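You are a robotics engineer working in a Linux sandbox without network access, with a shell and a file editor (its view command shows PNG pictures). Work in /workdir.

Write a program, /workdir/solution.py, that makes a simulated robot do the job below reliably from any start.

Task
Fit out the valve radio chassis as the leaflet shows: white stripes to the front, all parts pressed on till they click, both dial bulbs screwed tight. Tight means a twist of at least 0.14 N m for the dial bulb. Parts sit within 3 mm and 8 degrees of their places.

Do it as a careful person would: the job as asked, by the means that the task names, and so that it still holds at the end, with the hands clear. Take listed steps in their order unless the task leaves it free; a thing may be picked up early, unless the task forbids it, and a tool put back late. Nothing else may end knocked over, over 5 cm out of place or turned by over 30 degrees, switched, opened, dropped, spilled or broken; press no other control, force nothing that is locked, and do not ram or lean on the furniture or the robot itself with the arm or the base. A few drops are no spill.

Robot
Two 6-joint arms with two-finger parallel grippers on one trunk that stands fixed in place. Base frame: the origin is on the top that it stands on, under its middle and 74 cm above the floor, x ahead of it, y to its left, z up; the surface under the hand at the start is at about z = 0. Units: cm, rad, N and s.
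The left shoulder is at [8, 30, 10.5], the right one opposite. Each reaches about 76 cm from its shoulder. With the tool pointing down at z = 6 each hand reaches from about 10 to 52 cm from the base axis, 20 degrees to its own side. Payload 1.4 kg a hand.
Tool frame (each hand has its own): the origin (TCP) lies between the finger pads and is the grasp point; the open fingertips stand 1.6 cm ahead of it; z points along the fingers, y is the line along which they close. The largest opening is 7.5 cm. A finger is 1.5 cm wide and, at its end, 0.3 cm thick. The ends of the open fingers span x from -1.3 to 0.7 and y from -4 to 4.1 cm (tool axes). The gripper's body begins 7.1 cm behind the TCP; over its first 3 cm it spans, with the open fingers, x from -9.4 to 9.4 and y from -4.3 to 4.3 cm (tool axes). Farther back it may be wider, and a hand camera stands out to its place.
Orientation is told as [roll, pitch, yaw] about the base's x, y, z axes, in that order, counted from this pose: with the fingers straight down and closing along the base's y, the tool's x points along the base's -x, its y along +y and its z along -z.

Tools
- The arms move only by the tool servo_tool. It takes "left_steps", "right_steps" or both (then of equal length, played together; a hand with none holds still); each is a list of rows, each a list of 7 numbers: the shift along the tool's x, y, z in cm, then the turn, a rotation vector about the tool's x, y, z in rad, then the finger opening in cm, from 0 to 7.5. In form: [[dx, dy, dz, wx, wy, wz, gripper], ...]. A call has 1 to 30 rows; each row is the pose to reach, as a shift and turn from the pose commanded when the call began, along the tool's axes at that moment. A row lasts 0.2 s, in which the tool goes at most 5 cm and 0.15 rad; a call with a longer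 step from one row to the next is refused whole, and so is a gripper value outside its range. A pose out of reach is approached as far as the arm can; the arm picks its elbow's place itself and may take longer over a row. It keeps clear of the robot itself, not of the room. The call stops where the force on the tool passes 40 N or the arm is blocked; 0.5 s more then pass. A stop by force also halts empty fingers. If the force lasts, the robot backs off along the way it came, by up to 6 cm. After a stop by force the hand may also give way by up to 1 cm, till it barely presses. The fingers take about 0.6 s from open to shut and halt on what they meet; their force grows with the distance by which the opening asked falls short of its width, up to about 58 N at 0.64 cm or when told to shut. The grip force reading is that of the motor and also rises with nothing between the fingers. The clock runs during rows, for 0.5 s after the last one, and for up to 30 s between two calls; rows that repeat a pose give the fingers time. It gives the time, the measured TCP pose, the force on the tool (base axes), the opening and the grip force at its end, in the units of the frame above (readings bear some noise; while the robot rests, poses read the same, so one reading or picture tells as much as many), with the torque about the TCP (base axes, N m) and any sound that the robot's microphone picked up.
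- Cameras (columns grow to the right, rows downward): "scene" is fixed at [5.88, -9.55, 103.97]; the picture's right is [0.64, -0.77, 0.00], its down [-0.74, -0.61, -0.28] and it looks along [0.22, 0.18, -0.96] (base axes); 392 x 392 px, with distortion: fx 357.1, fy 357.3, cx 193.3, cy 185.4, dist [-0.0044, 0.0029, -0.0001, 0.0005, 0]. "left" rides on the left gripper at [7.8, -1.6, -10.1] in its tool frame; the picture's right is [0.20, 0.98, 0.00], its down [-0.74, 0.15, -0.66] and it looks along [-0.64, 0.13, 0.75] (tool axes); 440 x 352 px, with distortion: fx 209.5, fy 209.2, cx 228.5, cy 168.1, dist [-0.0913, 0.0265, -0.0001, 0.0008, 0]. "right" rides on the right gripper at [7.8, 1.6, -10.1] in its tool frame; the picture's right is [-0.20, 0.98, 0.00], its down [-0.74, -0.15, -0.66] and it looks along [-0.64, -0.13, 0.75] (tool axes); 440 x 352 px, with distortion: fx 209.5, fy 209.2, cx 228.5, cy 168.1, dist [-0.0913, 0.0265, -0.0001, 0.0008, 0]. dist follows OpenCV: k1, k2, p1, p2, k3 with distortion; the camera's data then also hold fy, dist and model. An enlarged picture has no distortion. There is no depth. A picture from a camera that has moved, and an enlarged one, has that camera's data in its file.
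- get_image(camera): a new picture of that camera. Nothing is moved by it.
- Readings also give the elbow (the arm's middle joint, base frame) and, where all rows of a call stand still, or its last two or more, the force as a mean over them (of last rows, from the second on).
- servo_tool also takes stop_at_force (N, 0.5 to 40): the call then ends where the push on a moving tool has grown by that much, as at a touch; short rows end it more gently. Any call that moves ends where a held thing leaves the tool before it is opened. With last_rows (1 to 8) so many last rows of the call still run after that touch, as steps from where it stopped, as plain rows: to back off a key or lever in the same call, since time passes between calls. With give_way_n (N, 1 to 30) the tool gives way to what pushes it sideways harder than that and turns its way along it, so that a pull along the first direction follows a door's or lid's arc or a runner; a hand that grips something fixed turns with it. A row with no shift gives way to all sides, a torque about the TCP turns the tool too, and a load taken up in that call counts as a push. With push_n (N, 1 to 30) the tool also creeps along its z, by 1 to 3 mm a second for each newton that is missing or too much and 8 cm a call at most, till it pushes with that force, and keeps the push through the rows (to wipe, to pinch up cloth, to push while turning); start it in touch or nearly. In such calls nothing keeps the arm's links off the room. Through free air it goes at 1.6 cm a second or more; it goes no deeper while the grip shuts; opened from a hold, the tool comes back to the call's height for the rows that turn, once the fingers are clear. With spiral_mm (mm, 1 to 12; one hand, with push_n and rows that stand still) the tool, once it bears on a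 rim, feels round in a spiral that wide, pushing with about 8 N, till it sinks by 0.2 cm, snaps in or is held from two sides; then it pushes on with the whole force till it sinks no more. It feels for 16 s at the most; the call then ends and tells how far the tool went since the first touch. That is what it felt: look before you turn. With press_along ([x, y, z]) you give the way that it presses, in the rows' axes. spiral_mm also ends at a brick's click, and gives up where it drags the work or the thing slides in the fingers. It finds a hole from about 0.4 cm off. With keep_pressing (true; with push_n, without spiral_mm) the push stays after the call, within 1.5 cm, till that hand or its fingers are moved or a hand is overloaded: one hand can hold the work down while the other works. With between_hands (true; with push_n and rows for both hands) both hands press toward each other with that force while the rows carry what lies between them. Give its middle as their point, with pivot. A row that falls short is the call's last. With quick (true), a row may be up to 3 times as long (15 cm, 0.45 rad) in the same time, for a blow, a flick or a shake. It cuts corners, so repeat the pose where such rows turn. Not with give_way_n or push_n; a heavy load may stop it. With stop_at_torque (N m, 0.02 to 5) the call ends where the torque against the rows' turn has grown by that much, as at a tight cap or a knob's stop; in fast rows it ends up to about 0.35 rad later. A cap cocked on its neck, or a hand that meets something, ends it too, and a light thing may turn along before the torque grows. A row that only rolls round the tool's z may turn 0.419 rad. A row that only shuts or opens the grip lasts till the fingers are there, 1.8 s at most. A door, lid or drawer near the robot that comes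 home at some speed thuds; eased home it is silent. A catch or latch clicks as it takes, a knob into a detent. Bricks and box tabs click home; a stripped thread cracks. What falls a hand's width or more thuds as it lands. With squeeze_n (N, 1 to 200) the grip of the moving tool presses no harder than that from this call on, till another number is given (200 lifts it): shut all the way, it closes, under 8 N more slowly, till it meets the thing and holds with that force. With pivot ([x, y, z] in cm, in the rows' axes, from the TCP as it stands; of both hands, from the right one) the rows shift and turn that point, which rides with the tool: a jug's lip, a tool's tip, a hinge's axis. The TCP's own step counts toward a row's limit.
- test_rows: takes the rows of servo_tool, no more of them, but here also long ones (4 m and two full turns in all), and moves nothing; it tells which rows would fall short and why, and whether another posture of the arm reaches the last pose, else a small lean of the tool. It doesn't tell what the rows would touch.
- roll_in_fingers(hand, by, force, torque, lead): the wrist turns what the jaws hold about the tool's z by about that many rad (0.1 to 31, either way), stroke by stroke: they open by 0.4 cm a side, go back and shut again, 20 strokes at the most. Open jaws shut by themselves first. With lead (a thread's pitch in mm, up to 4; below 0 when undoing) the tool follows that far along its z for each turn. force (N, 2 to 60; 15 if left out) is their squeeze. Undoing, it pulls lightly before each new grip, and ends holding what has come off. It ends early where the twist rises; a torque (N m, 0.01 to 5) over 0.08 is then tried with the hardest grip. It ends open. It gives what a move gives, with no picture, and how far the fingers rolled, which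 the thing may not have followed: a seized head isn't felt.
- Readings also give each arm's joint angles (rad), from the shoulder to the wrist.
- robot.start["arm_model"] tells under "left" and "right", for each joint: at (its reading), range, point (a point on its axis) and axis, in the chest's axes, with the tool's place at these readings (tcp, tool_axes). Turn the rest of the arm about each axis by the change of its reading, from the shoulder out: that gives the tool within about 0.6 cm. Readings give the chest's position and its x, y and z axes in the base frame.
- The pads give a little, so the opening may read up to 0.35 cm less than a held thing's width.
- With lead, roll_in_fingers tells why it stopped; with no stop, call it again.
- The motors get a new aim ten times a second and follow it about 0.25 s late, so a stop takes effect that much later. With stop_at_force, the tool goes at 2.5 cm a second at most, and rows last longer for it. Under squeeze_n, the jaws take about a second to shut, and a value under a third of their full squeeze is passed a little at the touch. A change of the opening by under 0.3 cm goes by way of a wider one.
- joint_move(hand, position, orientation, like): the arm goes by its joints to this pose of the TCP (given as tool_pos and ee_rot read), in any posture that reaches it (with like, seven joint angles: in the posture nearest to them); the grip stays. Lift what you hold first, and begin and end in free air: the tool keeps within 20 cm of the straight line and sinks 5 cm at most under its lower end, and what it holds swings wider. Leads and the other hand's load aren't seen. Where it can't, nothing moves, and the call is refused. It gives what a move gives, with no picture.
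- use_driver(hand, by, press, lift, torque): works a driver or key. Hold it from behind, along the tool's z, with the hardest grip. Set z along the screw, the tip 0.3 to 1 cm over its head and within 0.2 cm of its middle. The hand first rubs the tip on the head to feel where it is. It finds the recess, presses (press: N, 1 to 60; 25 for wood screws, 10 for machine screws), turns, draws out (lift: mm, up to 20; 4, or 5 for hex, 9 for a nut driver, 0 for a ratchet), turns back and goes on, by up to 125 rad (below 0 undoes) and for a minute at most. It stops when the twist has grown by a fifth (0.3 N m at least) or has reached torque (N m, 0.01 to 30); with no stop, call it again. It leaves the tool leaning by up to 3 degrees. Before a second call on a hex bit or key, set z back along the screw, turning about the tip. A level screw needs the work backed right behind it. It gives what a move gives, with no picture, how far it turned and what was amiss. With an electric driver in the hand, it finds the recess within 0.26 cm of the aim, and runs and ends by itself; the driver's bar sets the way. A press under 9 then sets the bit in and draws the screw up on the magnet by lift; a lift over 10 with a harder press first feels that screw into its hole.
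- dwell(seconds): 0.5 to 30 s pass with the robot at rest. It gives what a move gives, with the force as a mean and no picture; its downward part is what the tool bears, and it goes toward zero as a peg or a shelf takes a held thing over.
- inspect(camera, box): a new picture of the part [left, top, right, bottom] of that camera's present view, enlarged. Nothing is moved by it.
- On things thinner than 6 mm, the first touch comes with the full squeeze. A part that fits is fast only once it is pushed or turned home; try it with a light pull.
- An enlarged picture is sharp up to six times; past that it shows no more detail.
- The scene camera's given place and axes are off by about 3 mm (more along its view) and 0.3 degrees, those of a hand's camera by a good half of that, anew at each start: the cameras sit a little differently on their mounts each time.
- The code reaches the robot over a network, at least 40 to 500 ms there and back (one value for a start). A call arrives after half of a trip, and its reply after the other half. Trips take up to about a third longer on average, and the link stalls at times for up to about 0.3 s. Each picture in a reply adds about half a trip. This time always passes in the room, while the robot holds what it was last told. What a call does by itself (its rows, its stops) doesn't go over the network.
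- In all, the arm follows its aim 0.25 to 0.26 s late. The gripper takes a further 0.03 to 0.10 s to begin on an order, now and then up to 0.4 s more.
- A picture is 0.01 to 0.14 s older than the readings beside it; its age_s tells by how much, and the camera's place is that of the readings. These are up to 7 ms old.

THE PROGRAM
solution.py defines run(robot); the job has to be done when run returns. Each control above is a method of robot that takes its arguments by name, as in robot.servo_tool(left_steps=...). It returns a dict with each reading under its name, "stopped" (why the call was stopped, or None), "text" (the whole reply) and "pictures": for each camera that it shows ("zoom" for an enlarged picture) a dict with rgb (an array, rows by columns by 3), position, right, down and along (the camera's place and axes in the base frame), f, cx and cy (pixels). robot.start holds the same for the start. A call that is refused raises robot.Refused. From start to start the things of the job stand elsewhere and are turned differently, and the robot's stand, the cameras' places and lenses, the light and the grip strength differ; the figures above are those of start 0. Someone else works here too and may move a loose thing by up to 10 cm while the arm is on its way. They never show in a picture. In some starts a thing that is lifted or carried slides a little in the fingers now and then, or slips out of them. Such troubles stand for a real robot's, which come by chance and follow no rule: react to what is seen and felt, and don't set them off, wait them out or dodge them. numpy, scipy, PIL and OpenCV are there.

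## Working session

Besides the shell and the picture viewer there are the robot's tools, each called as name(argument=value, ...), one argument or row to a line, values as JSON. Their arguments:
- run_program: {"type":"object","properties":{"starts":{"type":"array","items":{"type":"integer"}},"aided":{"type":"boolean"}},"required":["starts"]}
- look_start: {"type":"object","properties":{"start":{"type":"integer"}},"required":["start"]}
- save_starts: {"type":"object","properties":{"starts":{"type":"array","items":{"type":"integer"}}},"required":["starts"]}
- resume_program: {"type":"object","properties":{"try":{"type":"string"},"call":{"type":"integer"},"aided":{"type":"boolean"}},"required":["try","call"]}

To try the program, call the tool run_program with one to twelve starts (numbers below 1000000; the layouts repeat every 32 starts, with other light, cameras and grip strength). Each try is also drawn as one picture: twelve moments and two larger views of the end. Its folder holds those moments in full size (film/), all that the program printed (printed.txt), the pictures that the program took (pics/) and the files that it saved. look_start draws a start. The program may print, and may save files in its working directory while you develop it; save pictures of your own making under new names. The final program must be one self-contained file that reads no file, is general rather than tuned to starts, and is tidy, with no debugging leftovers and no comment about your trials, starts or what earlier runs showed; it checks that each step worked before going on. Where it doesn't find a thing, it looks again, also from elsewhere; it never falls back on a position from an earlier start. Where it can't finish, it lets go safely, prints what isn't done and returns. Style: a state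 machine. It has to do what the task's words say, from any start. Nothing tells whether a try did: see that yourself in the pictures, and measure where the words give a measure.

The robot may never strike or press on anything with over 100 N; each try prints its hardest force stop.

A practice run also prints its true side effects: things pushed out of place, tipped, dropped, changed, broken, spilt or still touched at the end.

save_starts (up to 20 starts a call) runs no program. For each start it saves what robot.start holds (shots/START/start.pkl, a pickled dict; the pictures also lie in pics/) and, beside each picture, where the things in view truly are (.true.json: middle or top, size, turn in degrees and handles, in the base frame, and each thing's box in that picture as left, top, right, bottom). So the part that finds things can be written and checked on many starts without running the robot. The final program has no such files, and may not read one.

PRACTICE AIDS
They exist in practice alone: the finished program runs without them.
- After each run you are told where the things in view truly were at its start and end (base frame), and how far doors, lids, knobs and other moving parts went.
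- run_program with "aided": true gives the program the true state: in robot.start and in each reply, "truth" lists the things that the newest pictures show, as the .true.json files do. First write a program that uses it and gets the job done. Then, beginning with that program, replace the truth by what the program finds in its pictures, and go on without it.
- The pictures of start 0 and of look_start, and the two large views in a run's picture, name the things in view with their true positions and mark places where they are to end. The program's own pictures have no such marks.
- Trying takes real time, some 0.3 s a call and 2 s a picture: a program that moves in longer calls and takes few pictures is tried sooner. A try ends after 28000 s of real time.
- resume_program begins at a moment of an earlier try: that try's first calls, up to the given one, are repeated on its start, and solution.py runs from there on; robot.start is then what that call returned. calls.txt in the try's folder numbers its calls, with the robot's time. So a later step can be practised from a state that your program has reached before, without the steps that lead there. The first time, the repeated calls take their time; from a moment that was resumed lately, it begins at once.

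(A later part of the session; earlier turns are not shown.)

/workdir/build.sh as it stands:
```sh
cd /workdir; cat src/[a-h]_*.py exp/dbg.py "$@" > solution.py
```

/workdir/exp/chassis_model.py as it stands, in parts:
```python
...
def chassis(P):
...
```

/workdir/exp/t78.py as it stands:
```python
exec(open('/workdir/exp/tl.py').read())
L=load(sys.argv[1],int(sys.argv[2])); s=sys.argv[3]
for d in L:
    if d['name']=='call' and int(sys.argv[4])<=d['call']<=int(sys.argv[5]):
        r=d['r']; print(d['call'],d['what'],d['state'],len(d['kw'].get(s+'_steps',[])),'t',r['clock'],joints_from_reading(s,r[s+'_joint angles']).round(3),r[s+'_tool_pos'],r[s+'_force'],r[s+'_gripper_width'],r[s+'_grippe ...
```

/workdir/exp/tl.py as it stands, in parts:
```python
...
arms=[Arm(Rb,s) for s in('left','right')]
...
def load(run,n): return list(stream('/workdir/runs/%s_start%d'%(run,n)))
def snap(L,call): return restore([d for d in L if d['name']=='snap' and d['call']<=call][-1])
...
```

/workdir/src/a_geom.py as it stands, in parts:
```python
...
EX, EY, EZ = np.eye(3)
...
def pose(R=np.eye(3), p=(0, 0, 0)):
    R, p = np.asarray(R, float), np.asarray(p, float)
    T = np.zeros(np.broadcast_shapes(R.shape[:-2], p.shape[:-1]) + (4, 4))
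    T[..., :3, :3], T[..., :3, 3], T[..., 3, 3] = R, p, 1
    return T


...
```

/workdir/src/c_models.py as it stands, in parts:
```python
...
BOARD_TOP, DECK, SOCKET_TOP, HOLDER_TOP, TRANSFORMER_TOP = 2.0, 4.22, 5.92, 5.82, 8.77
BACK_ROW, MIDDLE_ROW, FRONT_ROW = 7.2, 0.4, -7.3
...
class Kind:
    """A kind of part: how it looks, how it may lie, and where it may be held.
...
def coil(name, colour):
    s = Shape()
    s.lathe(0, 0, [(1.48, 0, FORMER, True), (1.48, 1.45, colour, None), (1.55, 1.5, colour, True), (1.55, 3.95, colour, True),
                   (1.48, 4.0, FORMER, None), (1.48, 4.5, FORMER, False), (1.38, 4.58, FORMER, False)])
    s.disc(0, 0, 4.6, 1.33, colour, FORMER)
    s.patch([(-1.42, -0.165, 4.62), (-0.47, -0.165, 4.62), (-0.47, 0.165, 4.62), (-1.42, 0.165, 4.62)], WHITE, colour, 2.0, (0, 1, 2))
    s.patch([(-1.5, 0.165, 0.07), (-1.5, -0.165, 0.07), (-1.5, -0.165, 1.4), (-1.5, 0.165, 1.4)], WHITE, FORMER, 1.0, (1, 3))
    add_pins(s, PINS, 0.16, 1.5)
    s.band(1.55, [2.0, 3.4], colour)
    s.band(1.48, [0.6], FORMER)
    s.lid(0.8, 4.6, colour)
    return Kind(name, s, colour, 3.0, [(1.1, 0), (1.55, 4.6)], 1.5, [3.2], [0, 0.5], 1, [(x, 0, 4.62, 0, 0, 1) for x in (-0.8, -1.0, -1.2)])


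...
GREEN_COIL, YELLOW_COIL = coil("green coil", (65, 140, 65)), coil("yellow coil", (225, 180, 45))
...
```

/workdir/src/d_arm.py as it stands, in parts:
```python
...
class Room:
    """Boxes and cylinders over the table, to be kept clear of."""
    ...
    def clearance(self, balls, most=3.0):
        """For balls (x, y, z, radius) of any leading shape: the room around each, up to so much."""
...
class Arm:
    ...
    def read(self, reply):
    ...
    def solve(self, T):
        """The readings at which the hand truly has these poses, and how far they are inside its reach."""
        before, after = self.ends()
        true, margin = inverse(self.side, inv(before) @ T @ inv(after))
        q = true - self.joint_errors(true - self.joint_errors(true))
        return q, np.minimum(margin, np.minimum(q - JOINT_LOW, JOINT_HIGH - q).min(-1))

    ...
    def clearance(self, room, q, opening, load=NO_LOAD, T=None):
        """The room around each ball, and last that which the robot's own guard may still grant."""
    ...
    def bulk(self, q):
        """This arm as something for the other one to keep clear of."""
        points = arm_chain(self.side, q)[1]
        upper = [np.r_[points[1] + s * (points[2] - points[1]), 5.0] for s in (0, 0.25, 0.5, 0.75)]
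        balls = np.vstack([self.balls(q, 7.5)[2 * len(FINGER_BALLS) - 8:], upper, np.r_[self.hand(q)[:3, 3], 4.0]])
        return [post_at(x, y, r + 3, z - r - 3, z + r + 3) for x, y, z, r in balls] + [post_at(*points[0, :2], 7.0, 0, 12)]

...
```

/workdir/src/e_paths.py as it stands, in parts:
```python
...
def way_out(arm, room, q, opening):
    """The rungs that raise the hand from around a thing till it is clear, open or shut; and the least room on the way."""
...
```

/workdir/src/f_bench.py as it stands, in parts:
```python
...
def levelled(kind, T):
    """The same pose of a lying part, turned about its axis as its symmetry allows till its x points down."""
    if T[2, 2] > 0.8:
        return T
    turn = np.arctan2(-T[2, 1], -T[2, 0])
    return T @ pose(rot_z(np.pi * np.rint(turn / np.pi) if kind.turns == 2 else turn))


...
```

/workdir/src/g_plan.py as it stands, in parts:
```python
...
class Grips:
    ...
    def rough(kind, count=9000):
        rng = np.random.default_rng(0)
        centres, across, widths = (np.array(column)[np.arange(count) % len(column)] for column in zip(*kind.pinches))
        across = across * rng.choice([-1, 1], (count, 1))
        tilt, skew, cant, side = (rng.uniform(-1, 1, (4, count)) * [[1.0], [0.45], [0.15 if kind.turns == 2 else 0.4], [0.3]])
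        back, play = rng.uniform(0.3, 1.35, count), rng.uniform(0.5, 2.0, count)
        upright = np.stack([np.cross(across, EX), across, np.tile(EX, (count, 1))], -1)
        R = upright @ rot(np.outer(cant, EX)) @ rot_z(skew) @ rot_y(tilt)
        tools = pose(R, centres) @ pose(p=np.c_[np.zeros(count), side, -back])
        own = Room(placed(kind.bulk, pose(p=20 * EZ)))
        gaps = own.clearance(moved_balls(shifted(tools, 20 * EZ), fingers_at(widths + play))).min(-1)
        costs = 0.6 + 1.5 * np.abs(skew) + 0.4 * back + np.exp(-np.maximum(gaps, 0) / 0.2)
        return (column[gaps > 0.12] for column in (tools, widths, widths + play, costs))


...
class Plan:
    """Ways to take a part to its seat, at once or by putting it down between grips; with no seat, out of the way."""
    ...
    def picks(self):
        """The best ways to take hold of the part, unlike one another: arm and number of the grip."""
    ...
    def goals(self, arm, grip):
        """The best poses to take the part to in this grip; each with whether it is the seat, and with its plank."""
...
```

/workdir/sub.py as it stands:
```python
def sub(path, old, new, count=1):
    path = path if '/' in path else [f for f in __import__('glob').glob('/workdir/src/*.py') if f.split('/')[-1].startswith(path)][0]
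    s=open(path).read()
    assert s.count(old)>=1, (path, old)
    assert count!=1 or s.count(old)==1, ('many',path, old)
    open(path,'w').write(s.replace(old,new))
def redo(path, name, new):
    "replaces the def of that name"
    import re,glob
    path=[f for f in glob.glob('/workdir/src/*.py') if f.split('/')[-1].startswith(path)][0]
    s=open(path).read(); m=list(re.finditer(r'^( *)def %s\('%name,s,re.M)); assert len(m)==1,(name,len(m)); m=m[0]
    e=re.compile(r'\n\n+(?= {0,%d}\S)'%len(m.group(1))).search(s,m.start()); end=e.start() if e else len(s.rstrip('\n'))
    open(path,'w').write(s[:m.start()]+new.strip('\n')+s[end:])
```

View /workdir/tmp/s.png

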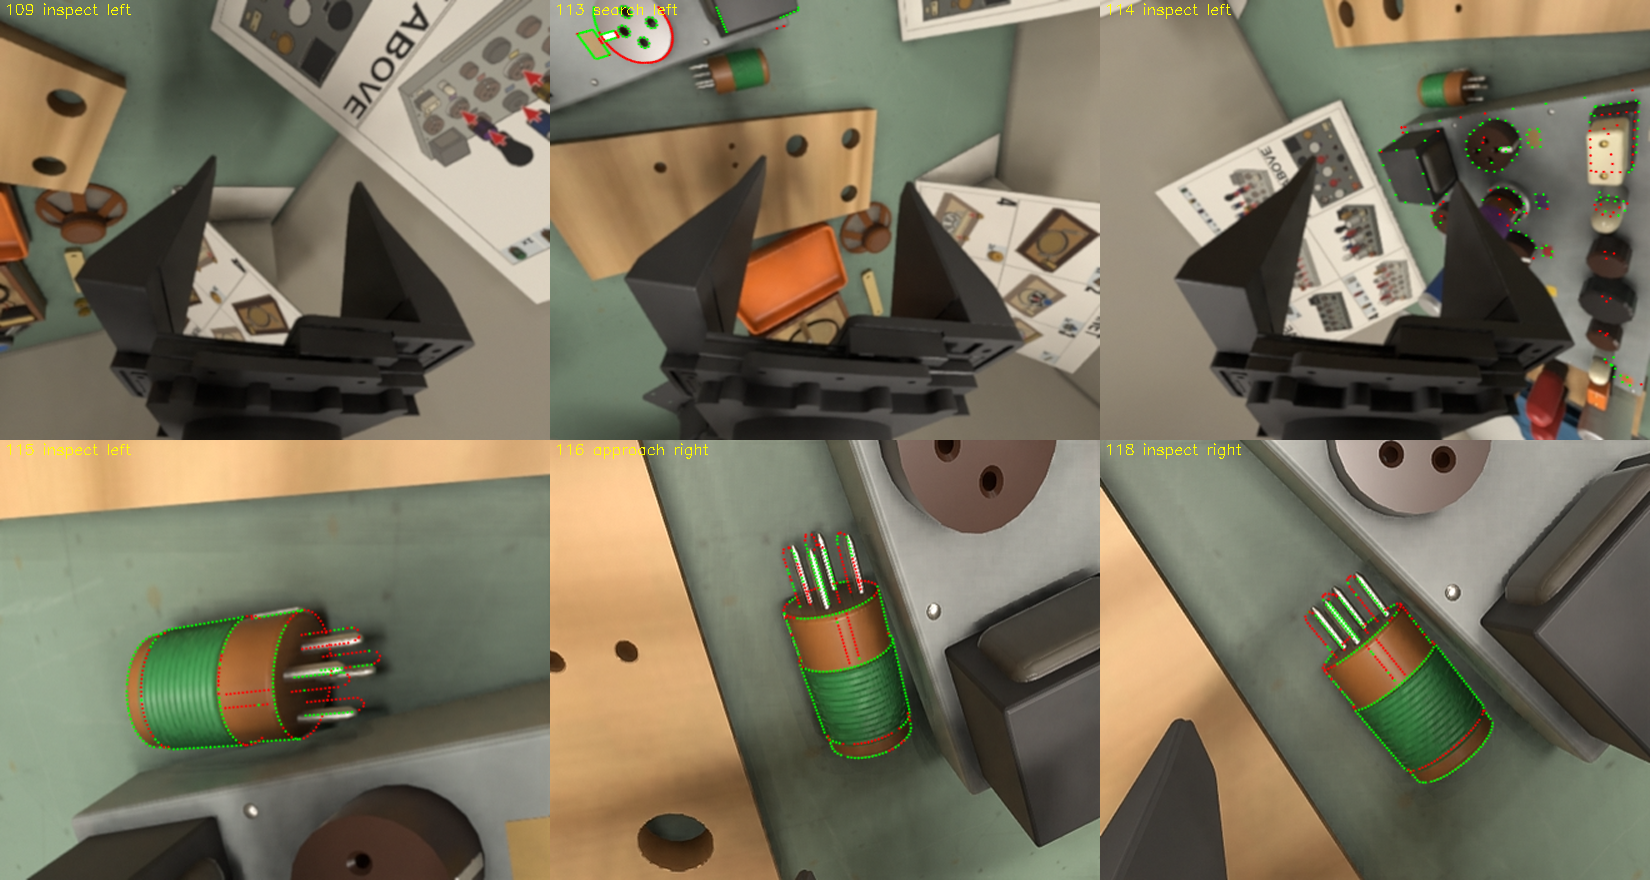

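```bash
cd /workdir && python exp/t93.py 026 26 | cut -c1-170 | tail -32; ./lg 026 26 1419 1460 | cut -c1-150; grep -n "heard" runs/026_start26/out.txt | grep -v "snap\|click" | cut -c1-100
```

```text
26 green coil [47.6  9.9]->[47.5  9.5] v25-26(screw) t205-227
   dial bulb [28.4  3. ]->[28.2  2.7] v25-26(screw) t205-227
   brown knob [22. 10.]->[21.9  9.6] v25-26(screw) t205-227
   green coil [47.5  9.5]->[47.2  8. ] v26-27(inspect) t227-372
   yellow coil [40.6  9.8]->[40.5  8.4] v26-27(inspect) t227-372
   dial bulb [28.2  2.7]->[27.7  1.8] v26-27(inspect) t227-372
   brown knob [21.9  9.6]->[21.5  8.7] v26-27(inspect) t227-372
   green coil [47.2  8. ]->[47.1  7.5] v31-32(screw) t400-427
   yellow coil [40.5  8.4]->[40.4  7.9] v31-32(screw) t400-427
   brown knob [21.5  8.7]->[21.4  8.3] v31-32(screw) t400-427
   green coil [47.1  7.5]->[46.8  6. ] v32-33(inspect) t427-568
   yellow coil [40.4  7.9]->[40.1  6.7] v32-33(inspect) t427-568
   brown knob [21.4  8.3]->[21.   7.4] v32-33(inspect) t427-568
   green coil [46.8  6. ]->[46.6  5.5] v37-38(inspect) t594-611
   yellow coil [40.1  6.7]->[40.   6.3] v37-38(inspect) t594-611
   green coil [46.6  5.5]->[46.5  5. ] v40-41(search) t618-650
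   yellow coil [40.   6.3]->[39.9  5.9] v40-41(search) t618-650
   green coil [46.5  5. ]->[46.3  4.4] v46-47(inspect) t685-710
   yellow coil [39.9  5.9]->[39.7  5.4] v46-47(inspect) t685-710
   green coil [46.3  4.4]->[46.2  4. ] v51-52(inspect) t739-760
   yellow coil [39.7  5.4]->[39.6  5. ] v53-54(approach) t760-770
   green coil [46.2  4. ]->[46.   3.4] v55-56(inspect) t790-816
   yellow coil [39.6  5. ]->[39.4  4.7] v56-57(inspect) t816-816
   green coil [46.   3.4]->[45.8  3.1] v59-60(insert) t839-847
   yellow coil [39.4  4.7]->[39.2  4.4] v60-61(inspect) t847-882
   green coil [45.8  3.1]->[45.6  2.8] v63-64(set_down) t891-908
   green coil [45.6  2.8]->[45.2  3. ] v76-77(insert) t1048-1070
   yellow coil [39.2  4.4]->[38.8  4.3] v76-77(insert) t1048-1070
   blue capacitor [ 12.3 -10.1]->[11.4 -9.8] v76-83(inspect) t1048-1169
   blue capacitor [ 12.3 -10.1]->[ 12.8 -10. ] v76-87(inspect) t1048-1220
   green coil [45.2  3. ]->[45.   3.3] v89-90(set_down) t1238-1261
   yellow coil [38.8  4.3]->[38.4  4.5] v89-90(set_down) t1238-1261
CHECK t1419 c669 v101
INSPECT t1419 c669 v101 yellow coil
 follow_planks 0.48 n108 s0.7 view 102
 best 0.26 n239 s1.1 view 103
 best 0.41 n243 s0.9 view 103
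 best 0.15 n253 s0.6 view 103
 best 0.10 n288 s0.4 view 103
 stripe 4.71238898038469 view 103
 sight_thing 0.53 n243 s0.1 view 103
 thing yellow coil True [38.06 5.15 2.5 ] [-101.75 2.79]
 plan yellow coil cost 0.58 direct 435 204
APPROACH t1424 c672 v103
 sight_thing 0.50 n245 s1.0 view 104
 thing yellow coil True [38.07 5.22 2.48] [-100.84 2.66]
 pick left 48 of 1200 z [-0.05 -0.13 -0.99]
GRIP t1430 c674 v104
 down [0.03 0.01 0.02 -0.19 -0.14 0.13] [-2. 2.3 -0.5]
 grip (0.0,) 2.96
 lifted F [0.5 1.6 -0.1]
CARRY t1445 c683 v104
 goal True None [30.32 35.28 5.92] [0.03 0. ] q [0.16 -0.03 1.88 1.18 0. 0.18]
INSERT t1450 c684 v104
 load [0. 0. 0. 0. 0. 0.]
 align [1.75] off [0.01 -0.01 1.73 0.08 -0.14 0.19] F [1.5 0.4 -0.1] w 2.97
 load [-0. -0. 0.02 -0.06 0.29 -0.07]
 align [1.75] off [0.01 0.02 1.72 0.01 0.13 0.01] F [1. 0.7 -1. ] w 2.97
 lower [0.85 0.04 1.5 ] off [0.04 0.01 1.37 0.17 -0.57 -0.03] F [1.7 0.6 5.1] w 2.97
 stir [0.85 0.18] off [0.04 0.09 1.35 0.11 -0.33 1.42] F [-0.4 -1. 7.4] w 2.97
 align [1.75] off [-0.01 -0.01 1.75 -0.09 0.26 -0.11] F [-0.2 -0.6 -1.2] w 2.97
 load [-0. 0. 0.01 -0.06 0.27 -0.21]
 align [1.75] off [-0.02 0.03 1.75 -0.1 0.23 0.08] F [-1.5 -0.4 -2. ] w 2.97
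 lower [0.85 0.04 1.5 ] off [0.03 0.05 1.33 0.15 -0.36 -0.05] F [0.4 0.8 7. ] w 2.97
 stir [0.85 0.35] off [0. 0.18 1.35 0.32 -0.31 0.34] F [1.6 -0.1 5.9] w 2.97
 align [1.75] off [-0.01 0.01 1.75 -0.06 0.11 0.05] F [-0.2 0.1 0.1] w 2.97
 load [0. 0. 0.01 -0.04 0.38 0.03]
 align [1.75] off [-0. -0.03 1.76 -0.01 0.29 -0.24] F [-0.7 -0.2 -0.8] w 2.97
 lower [0.85 0.04 1.5 ] off [0.02 0.01 1.44 0.06 -0.24 -0.12] F [1.1 -0.3 8.2] w 2.97
 stir [0.85 0.5 ] off [0.18 0.11 0.87 0.13 -0.26 0.52] F [1.4 -0.6 1.5] w 2.98
```

```bash
cd /workdir && cat > tmp/e108.py <<'E'
from sub import *
sub('g','''        tilt, skew, cant, side = (rng.uniform(-1, 1, (4, count)) * [[1.0], [0.45], [0.15 if kind.turns == 2 else 0.4], [0.3]])
        back, play = rng.uniform(0.3, 1.35, count), rng.uniform(0.5, 2.0, count)
''','''        tilt, skew, cant, side = rng.uniform(-1, 1, (4, count)) * [[1.0], [0.45], [0.4], [0.3]]
        cant[(across[:, 2] != 0) | (kind.turns == 2)] *= 0.37
        back, play = rng.uniform(0.3, 1.35, count), rng.uniform(0.5, np.minimum(7.4 - widths, 2.0))
''')
sub('g','''        costs = 0.6 + 1.5 * np.abs(skew) + 0.4 * back + np.exp(-np.maximum(gaps, 0) / 0.2)
''','''        costs = 0.6 + 1.5 * np.abs(skew) + 0.4 * back + np.exp(-np.maximum(gaps, 0) / 0.2) + 2 * (widths > 5)
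''')
sub('c','''    return Kind(name, s, colour, 3.0, [(1.1, 0), (1.55, 4.6)], 1.5, [3.2], [0, 0.5], 1, [(x, 0, 4.62, 0, 0, 1) for x in (-0.8, -1.0, -1.2)])
''','''    stripe = [(x, 0, 4.62, 0, 0, 1) for x in (-0.8, -1.0, -1.2)]
    kind = Kind(name, s, colour, 3.0, [(1.1, 0), (1.55, 4.6)], 1.5, [3.2], [0, 0.5], 1, stripe)
    kind.pinches.append(((0, 0, 1.55), EZ, 6.1))
    return kind
''')
E
PYTHONPATH=. python tmp/e108.py; cat > exp/t104.py <<'E'
exec(open('/workdir/exp/tl.py').read())
L=load('026',26); b=snap(L,744)
def room(arm,skip=None): o=arms[arm is arms[0]]; return Room(b.bulk(skip)+o.bulk(o.parking))
seat=b.chassis@pose(p=(MIDDLE_ROW,14,SOCKET_TOP))
part=[p for p in b.parts if p.kind is GREEN_COIL][0]; part.T=levelled(part.kind,part.T)
P=Plan(part,seat,b,{a:room(a,part) for a in arms}); G=P.grips; print(P.cost,len(P.starts.cost))
for a,g in list(P.picks())[:6]:
    q=a.solve(part.T@G.tools[g])[0]; rungs,r=way_out(a,room(a),q,G.openings[g])
    print(a.side,g,G.widths[g],G.openings[g].round(1),'room %.2f'%r,a.clearance(room(a,part),q,G.openings[g]).min().round(2),(part.T@G.tools[g])[:3,2:].T.round(1).tolist(),len(P.goals(a,g)))
E
python exp/t104.py; grep -n -B12 -A3 "##" runs/026_start34/out.txt | head -30 | cut -c1-200; python exp/t78.py 026 34 right 10 24 | cut -c1-200
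```

```text
12.414664930071286 99
left 1366 6.1 7.0 room 0.36 0.74 [[0.0, 0.0, -1.0], [34.7, 14.0, 2.7]] 12
left 5941 6.1 6.7 room 0.20 0.63 [[-0.0, 0.0, -1.0], [34.7, 13.9, 2.3]] 12
right 6569 3.1 4.3 room 0.02 0.02 [[0.4, 0.3, -0.9], [36.3, 13.1, 2.7]] 12
left 6569 3.1 4.3 room 0.02 0.02 [[0.4, 0.3, -0.9], [36.3, 13.1, 2.7]] 12
left 2939 6.1 7.2 room 0.30 0.74 [[0.0, 0.2, -1.0], [34.4, 13.8, 2.8]] 12
left 3856 6.1 7.3 room 0.52 0.48 [[-0.1, 0.3, -0.9], [34.8, 13.6, 2.6]] 12
1-FIND_CHASSIS  t0 call 0 view 0 cpu 1
2-      search seek_chassis 0.56 n496 s0.4 view 0
3-CALIBRATE  t11 call 5 view 0 cpu 4
4-      learn 0.76 n428 s0.9 [0.23 1.21 0.37 1.07 0.23 1.52]
5-      learn 0.75 n454 s1.4 [ 0.6   0.24 -0.13  0.6  -0.63  0.24]
6-      learn 0.67 n445 s2.5 [ 0.04 -0.49 -0.29 -0.69  0.25 -0.23]
7-      ! 32.9 ['stopped in row 4 (right hand): the force on the tool passed its limit at 40 N (the readings are from after the stop); the commanded pose is now the measured one']
8:   ## Mishap('stopped in row 4 (right hand): the force on the tool passed its limit at 40 N (the readings are from after the stop); the commanded pose is now the measured one')
9-RECOVER  t33 call 13 view 3 cpu 5
10-FIND_CHASSIS  t33 call 13 view 3 cpu 5
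11-      search seek_chassis 0.56 n496 s0.4 view 3
10 servo_tool calibrate 0 t 27.7 [-0.983 -0.503  1.508  1.072 -0.086  0.017] [21.42, -50.44, 36.42] [0.5, 0.1, 1.3] 7.51 0.0 
12 servo_tool calibrate 0 t 31.4 [-0.984 -0.503  1.508  1.072 -0.086  0.017] [21.42, -50.44, 36.41] [1.7, 0.1, 1.4] 7.52 0.1 
13 servo_tool calibrate 23 t 32.9 [-0.855 -0.419  1.431  1.079 -0.121  0.066] [25.7, -49.23, 37.0] [0.4, 0.5, 0.0] 7.52 0.0 stopped in row 4 (right hand): the force on the tool passed 
14 servo_tool find_chassis 4 t 34.4 [-0.976 -0.508  1.499  1.044 -0.077  0.026] [21.65, -50.59, 37.35] [4.1, 5.7, 1.5] 7.46 0.1 
15 joint_move find_chassis 0 t 35.3 [-0.976 -0.51   1.501  1.042 -0.093  0.033] [21.87, -50.42, 37.35] [0.4, -0.2, 2.3] 7.48 0.0 
17 servo_tool calibrate 0 t 42.9 [-0.972 -0.51   1.501  1.042 -0.091  0.033] [21.88, -50.41, 37.34] [-0.7, -0.9, 0.7] 7.47 0.1 
18 joint_move calibrate 0 t 43.7 [-0.972 -0.51   1.501  1.042 -0.089  0.033] [21.88, -50.41, 37.34] [-0.2, -0.1, 0.2] 7.48 0.2 
20 servo_tool calibrate 0 t 47.1 [-0.972 -0.51   1.501  1.042 -0.089  0.033] [21.88, -50.41, 37.34] [0.3, 0.6, 0.3] 7.47 0.0 
22 servo_tool calibrate 0 t 50.9 [-0.972 -0.51   1.501  1.042 -0.087  0.033] [21.87, -50.41, 37.33] [1.1, -0.6, 0.5] 7.48 0.0 
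24 servo_tool calibrate 0 t 54.3 [-0.972 -0.51   1.503  1.042 -0.087  0.033] [21.86, -50.42, 37.33] [0.0, 0.0, 0.7] 7.48 0.1 
```

```bash
cd /workdir && cat exp/x.py && sh build.sh exp/x.py && python lint.py solution.py; wc -l src/*.py exp/dbg.py; ls runs | tail -20
```

```text
MOST_MISHAPS=14
undefined set()
unknown attrs set()
unused ['__add__', '__getattr__', 'approach', 'calibrate', 'carry', 'check', 'choose', 'find_chassis', 'finish', 'insert', 'plan', 'press', 'recover', 'release', 'screw', 'set_down', 'survey']
long lines [685, 921, 1387, 1819, 2549, 2554, 2561, 2562, 2569, 2578, 2597, 2598, 2602, 2603, 2610, 2619, 2628, 2653]
   145 src/a_geom.py
   417 src/b_vision.py
   312 src/c_models.py
   400 src/d_arm.py
   114 src/e_paths.py
   290 src/f_bench.py
   197 src/g_plan.py
   662 src/h_job.py
   118 exp/dbg.py
  2655 total
025_start26
025_start27
025_start28
025_start29
025_start30
025_start31
026_start22
026_start26
026_start28
026_start30
026_start32
026_start33
026_start34
026_start35
026_start36
026_start37
026_start38
026_start39
027_start36
028_start36
```

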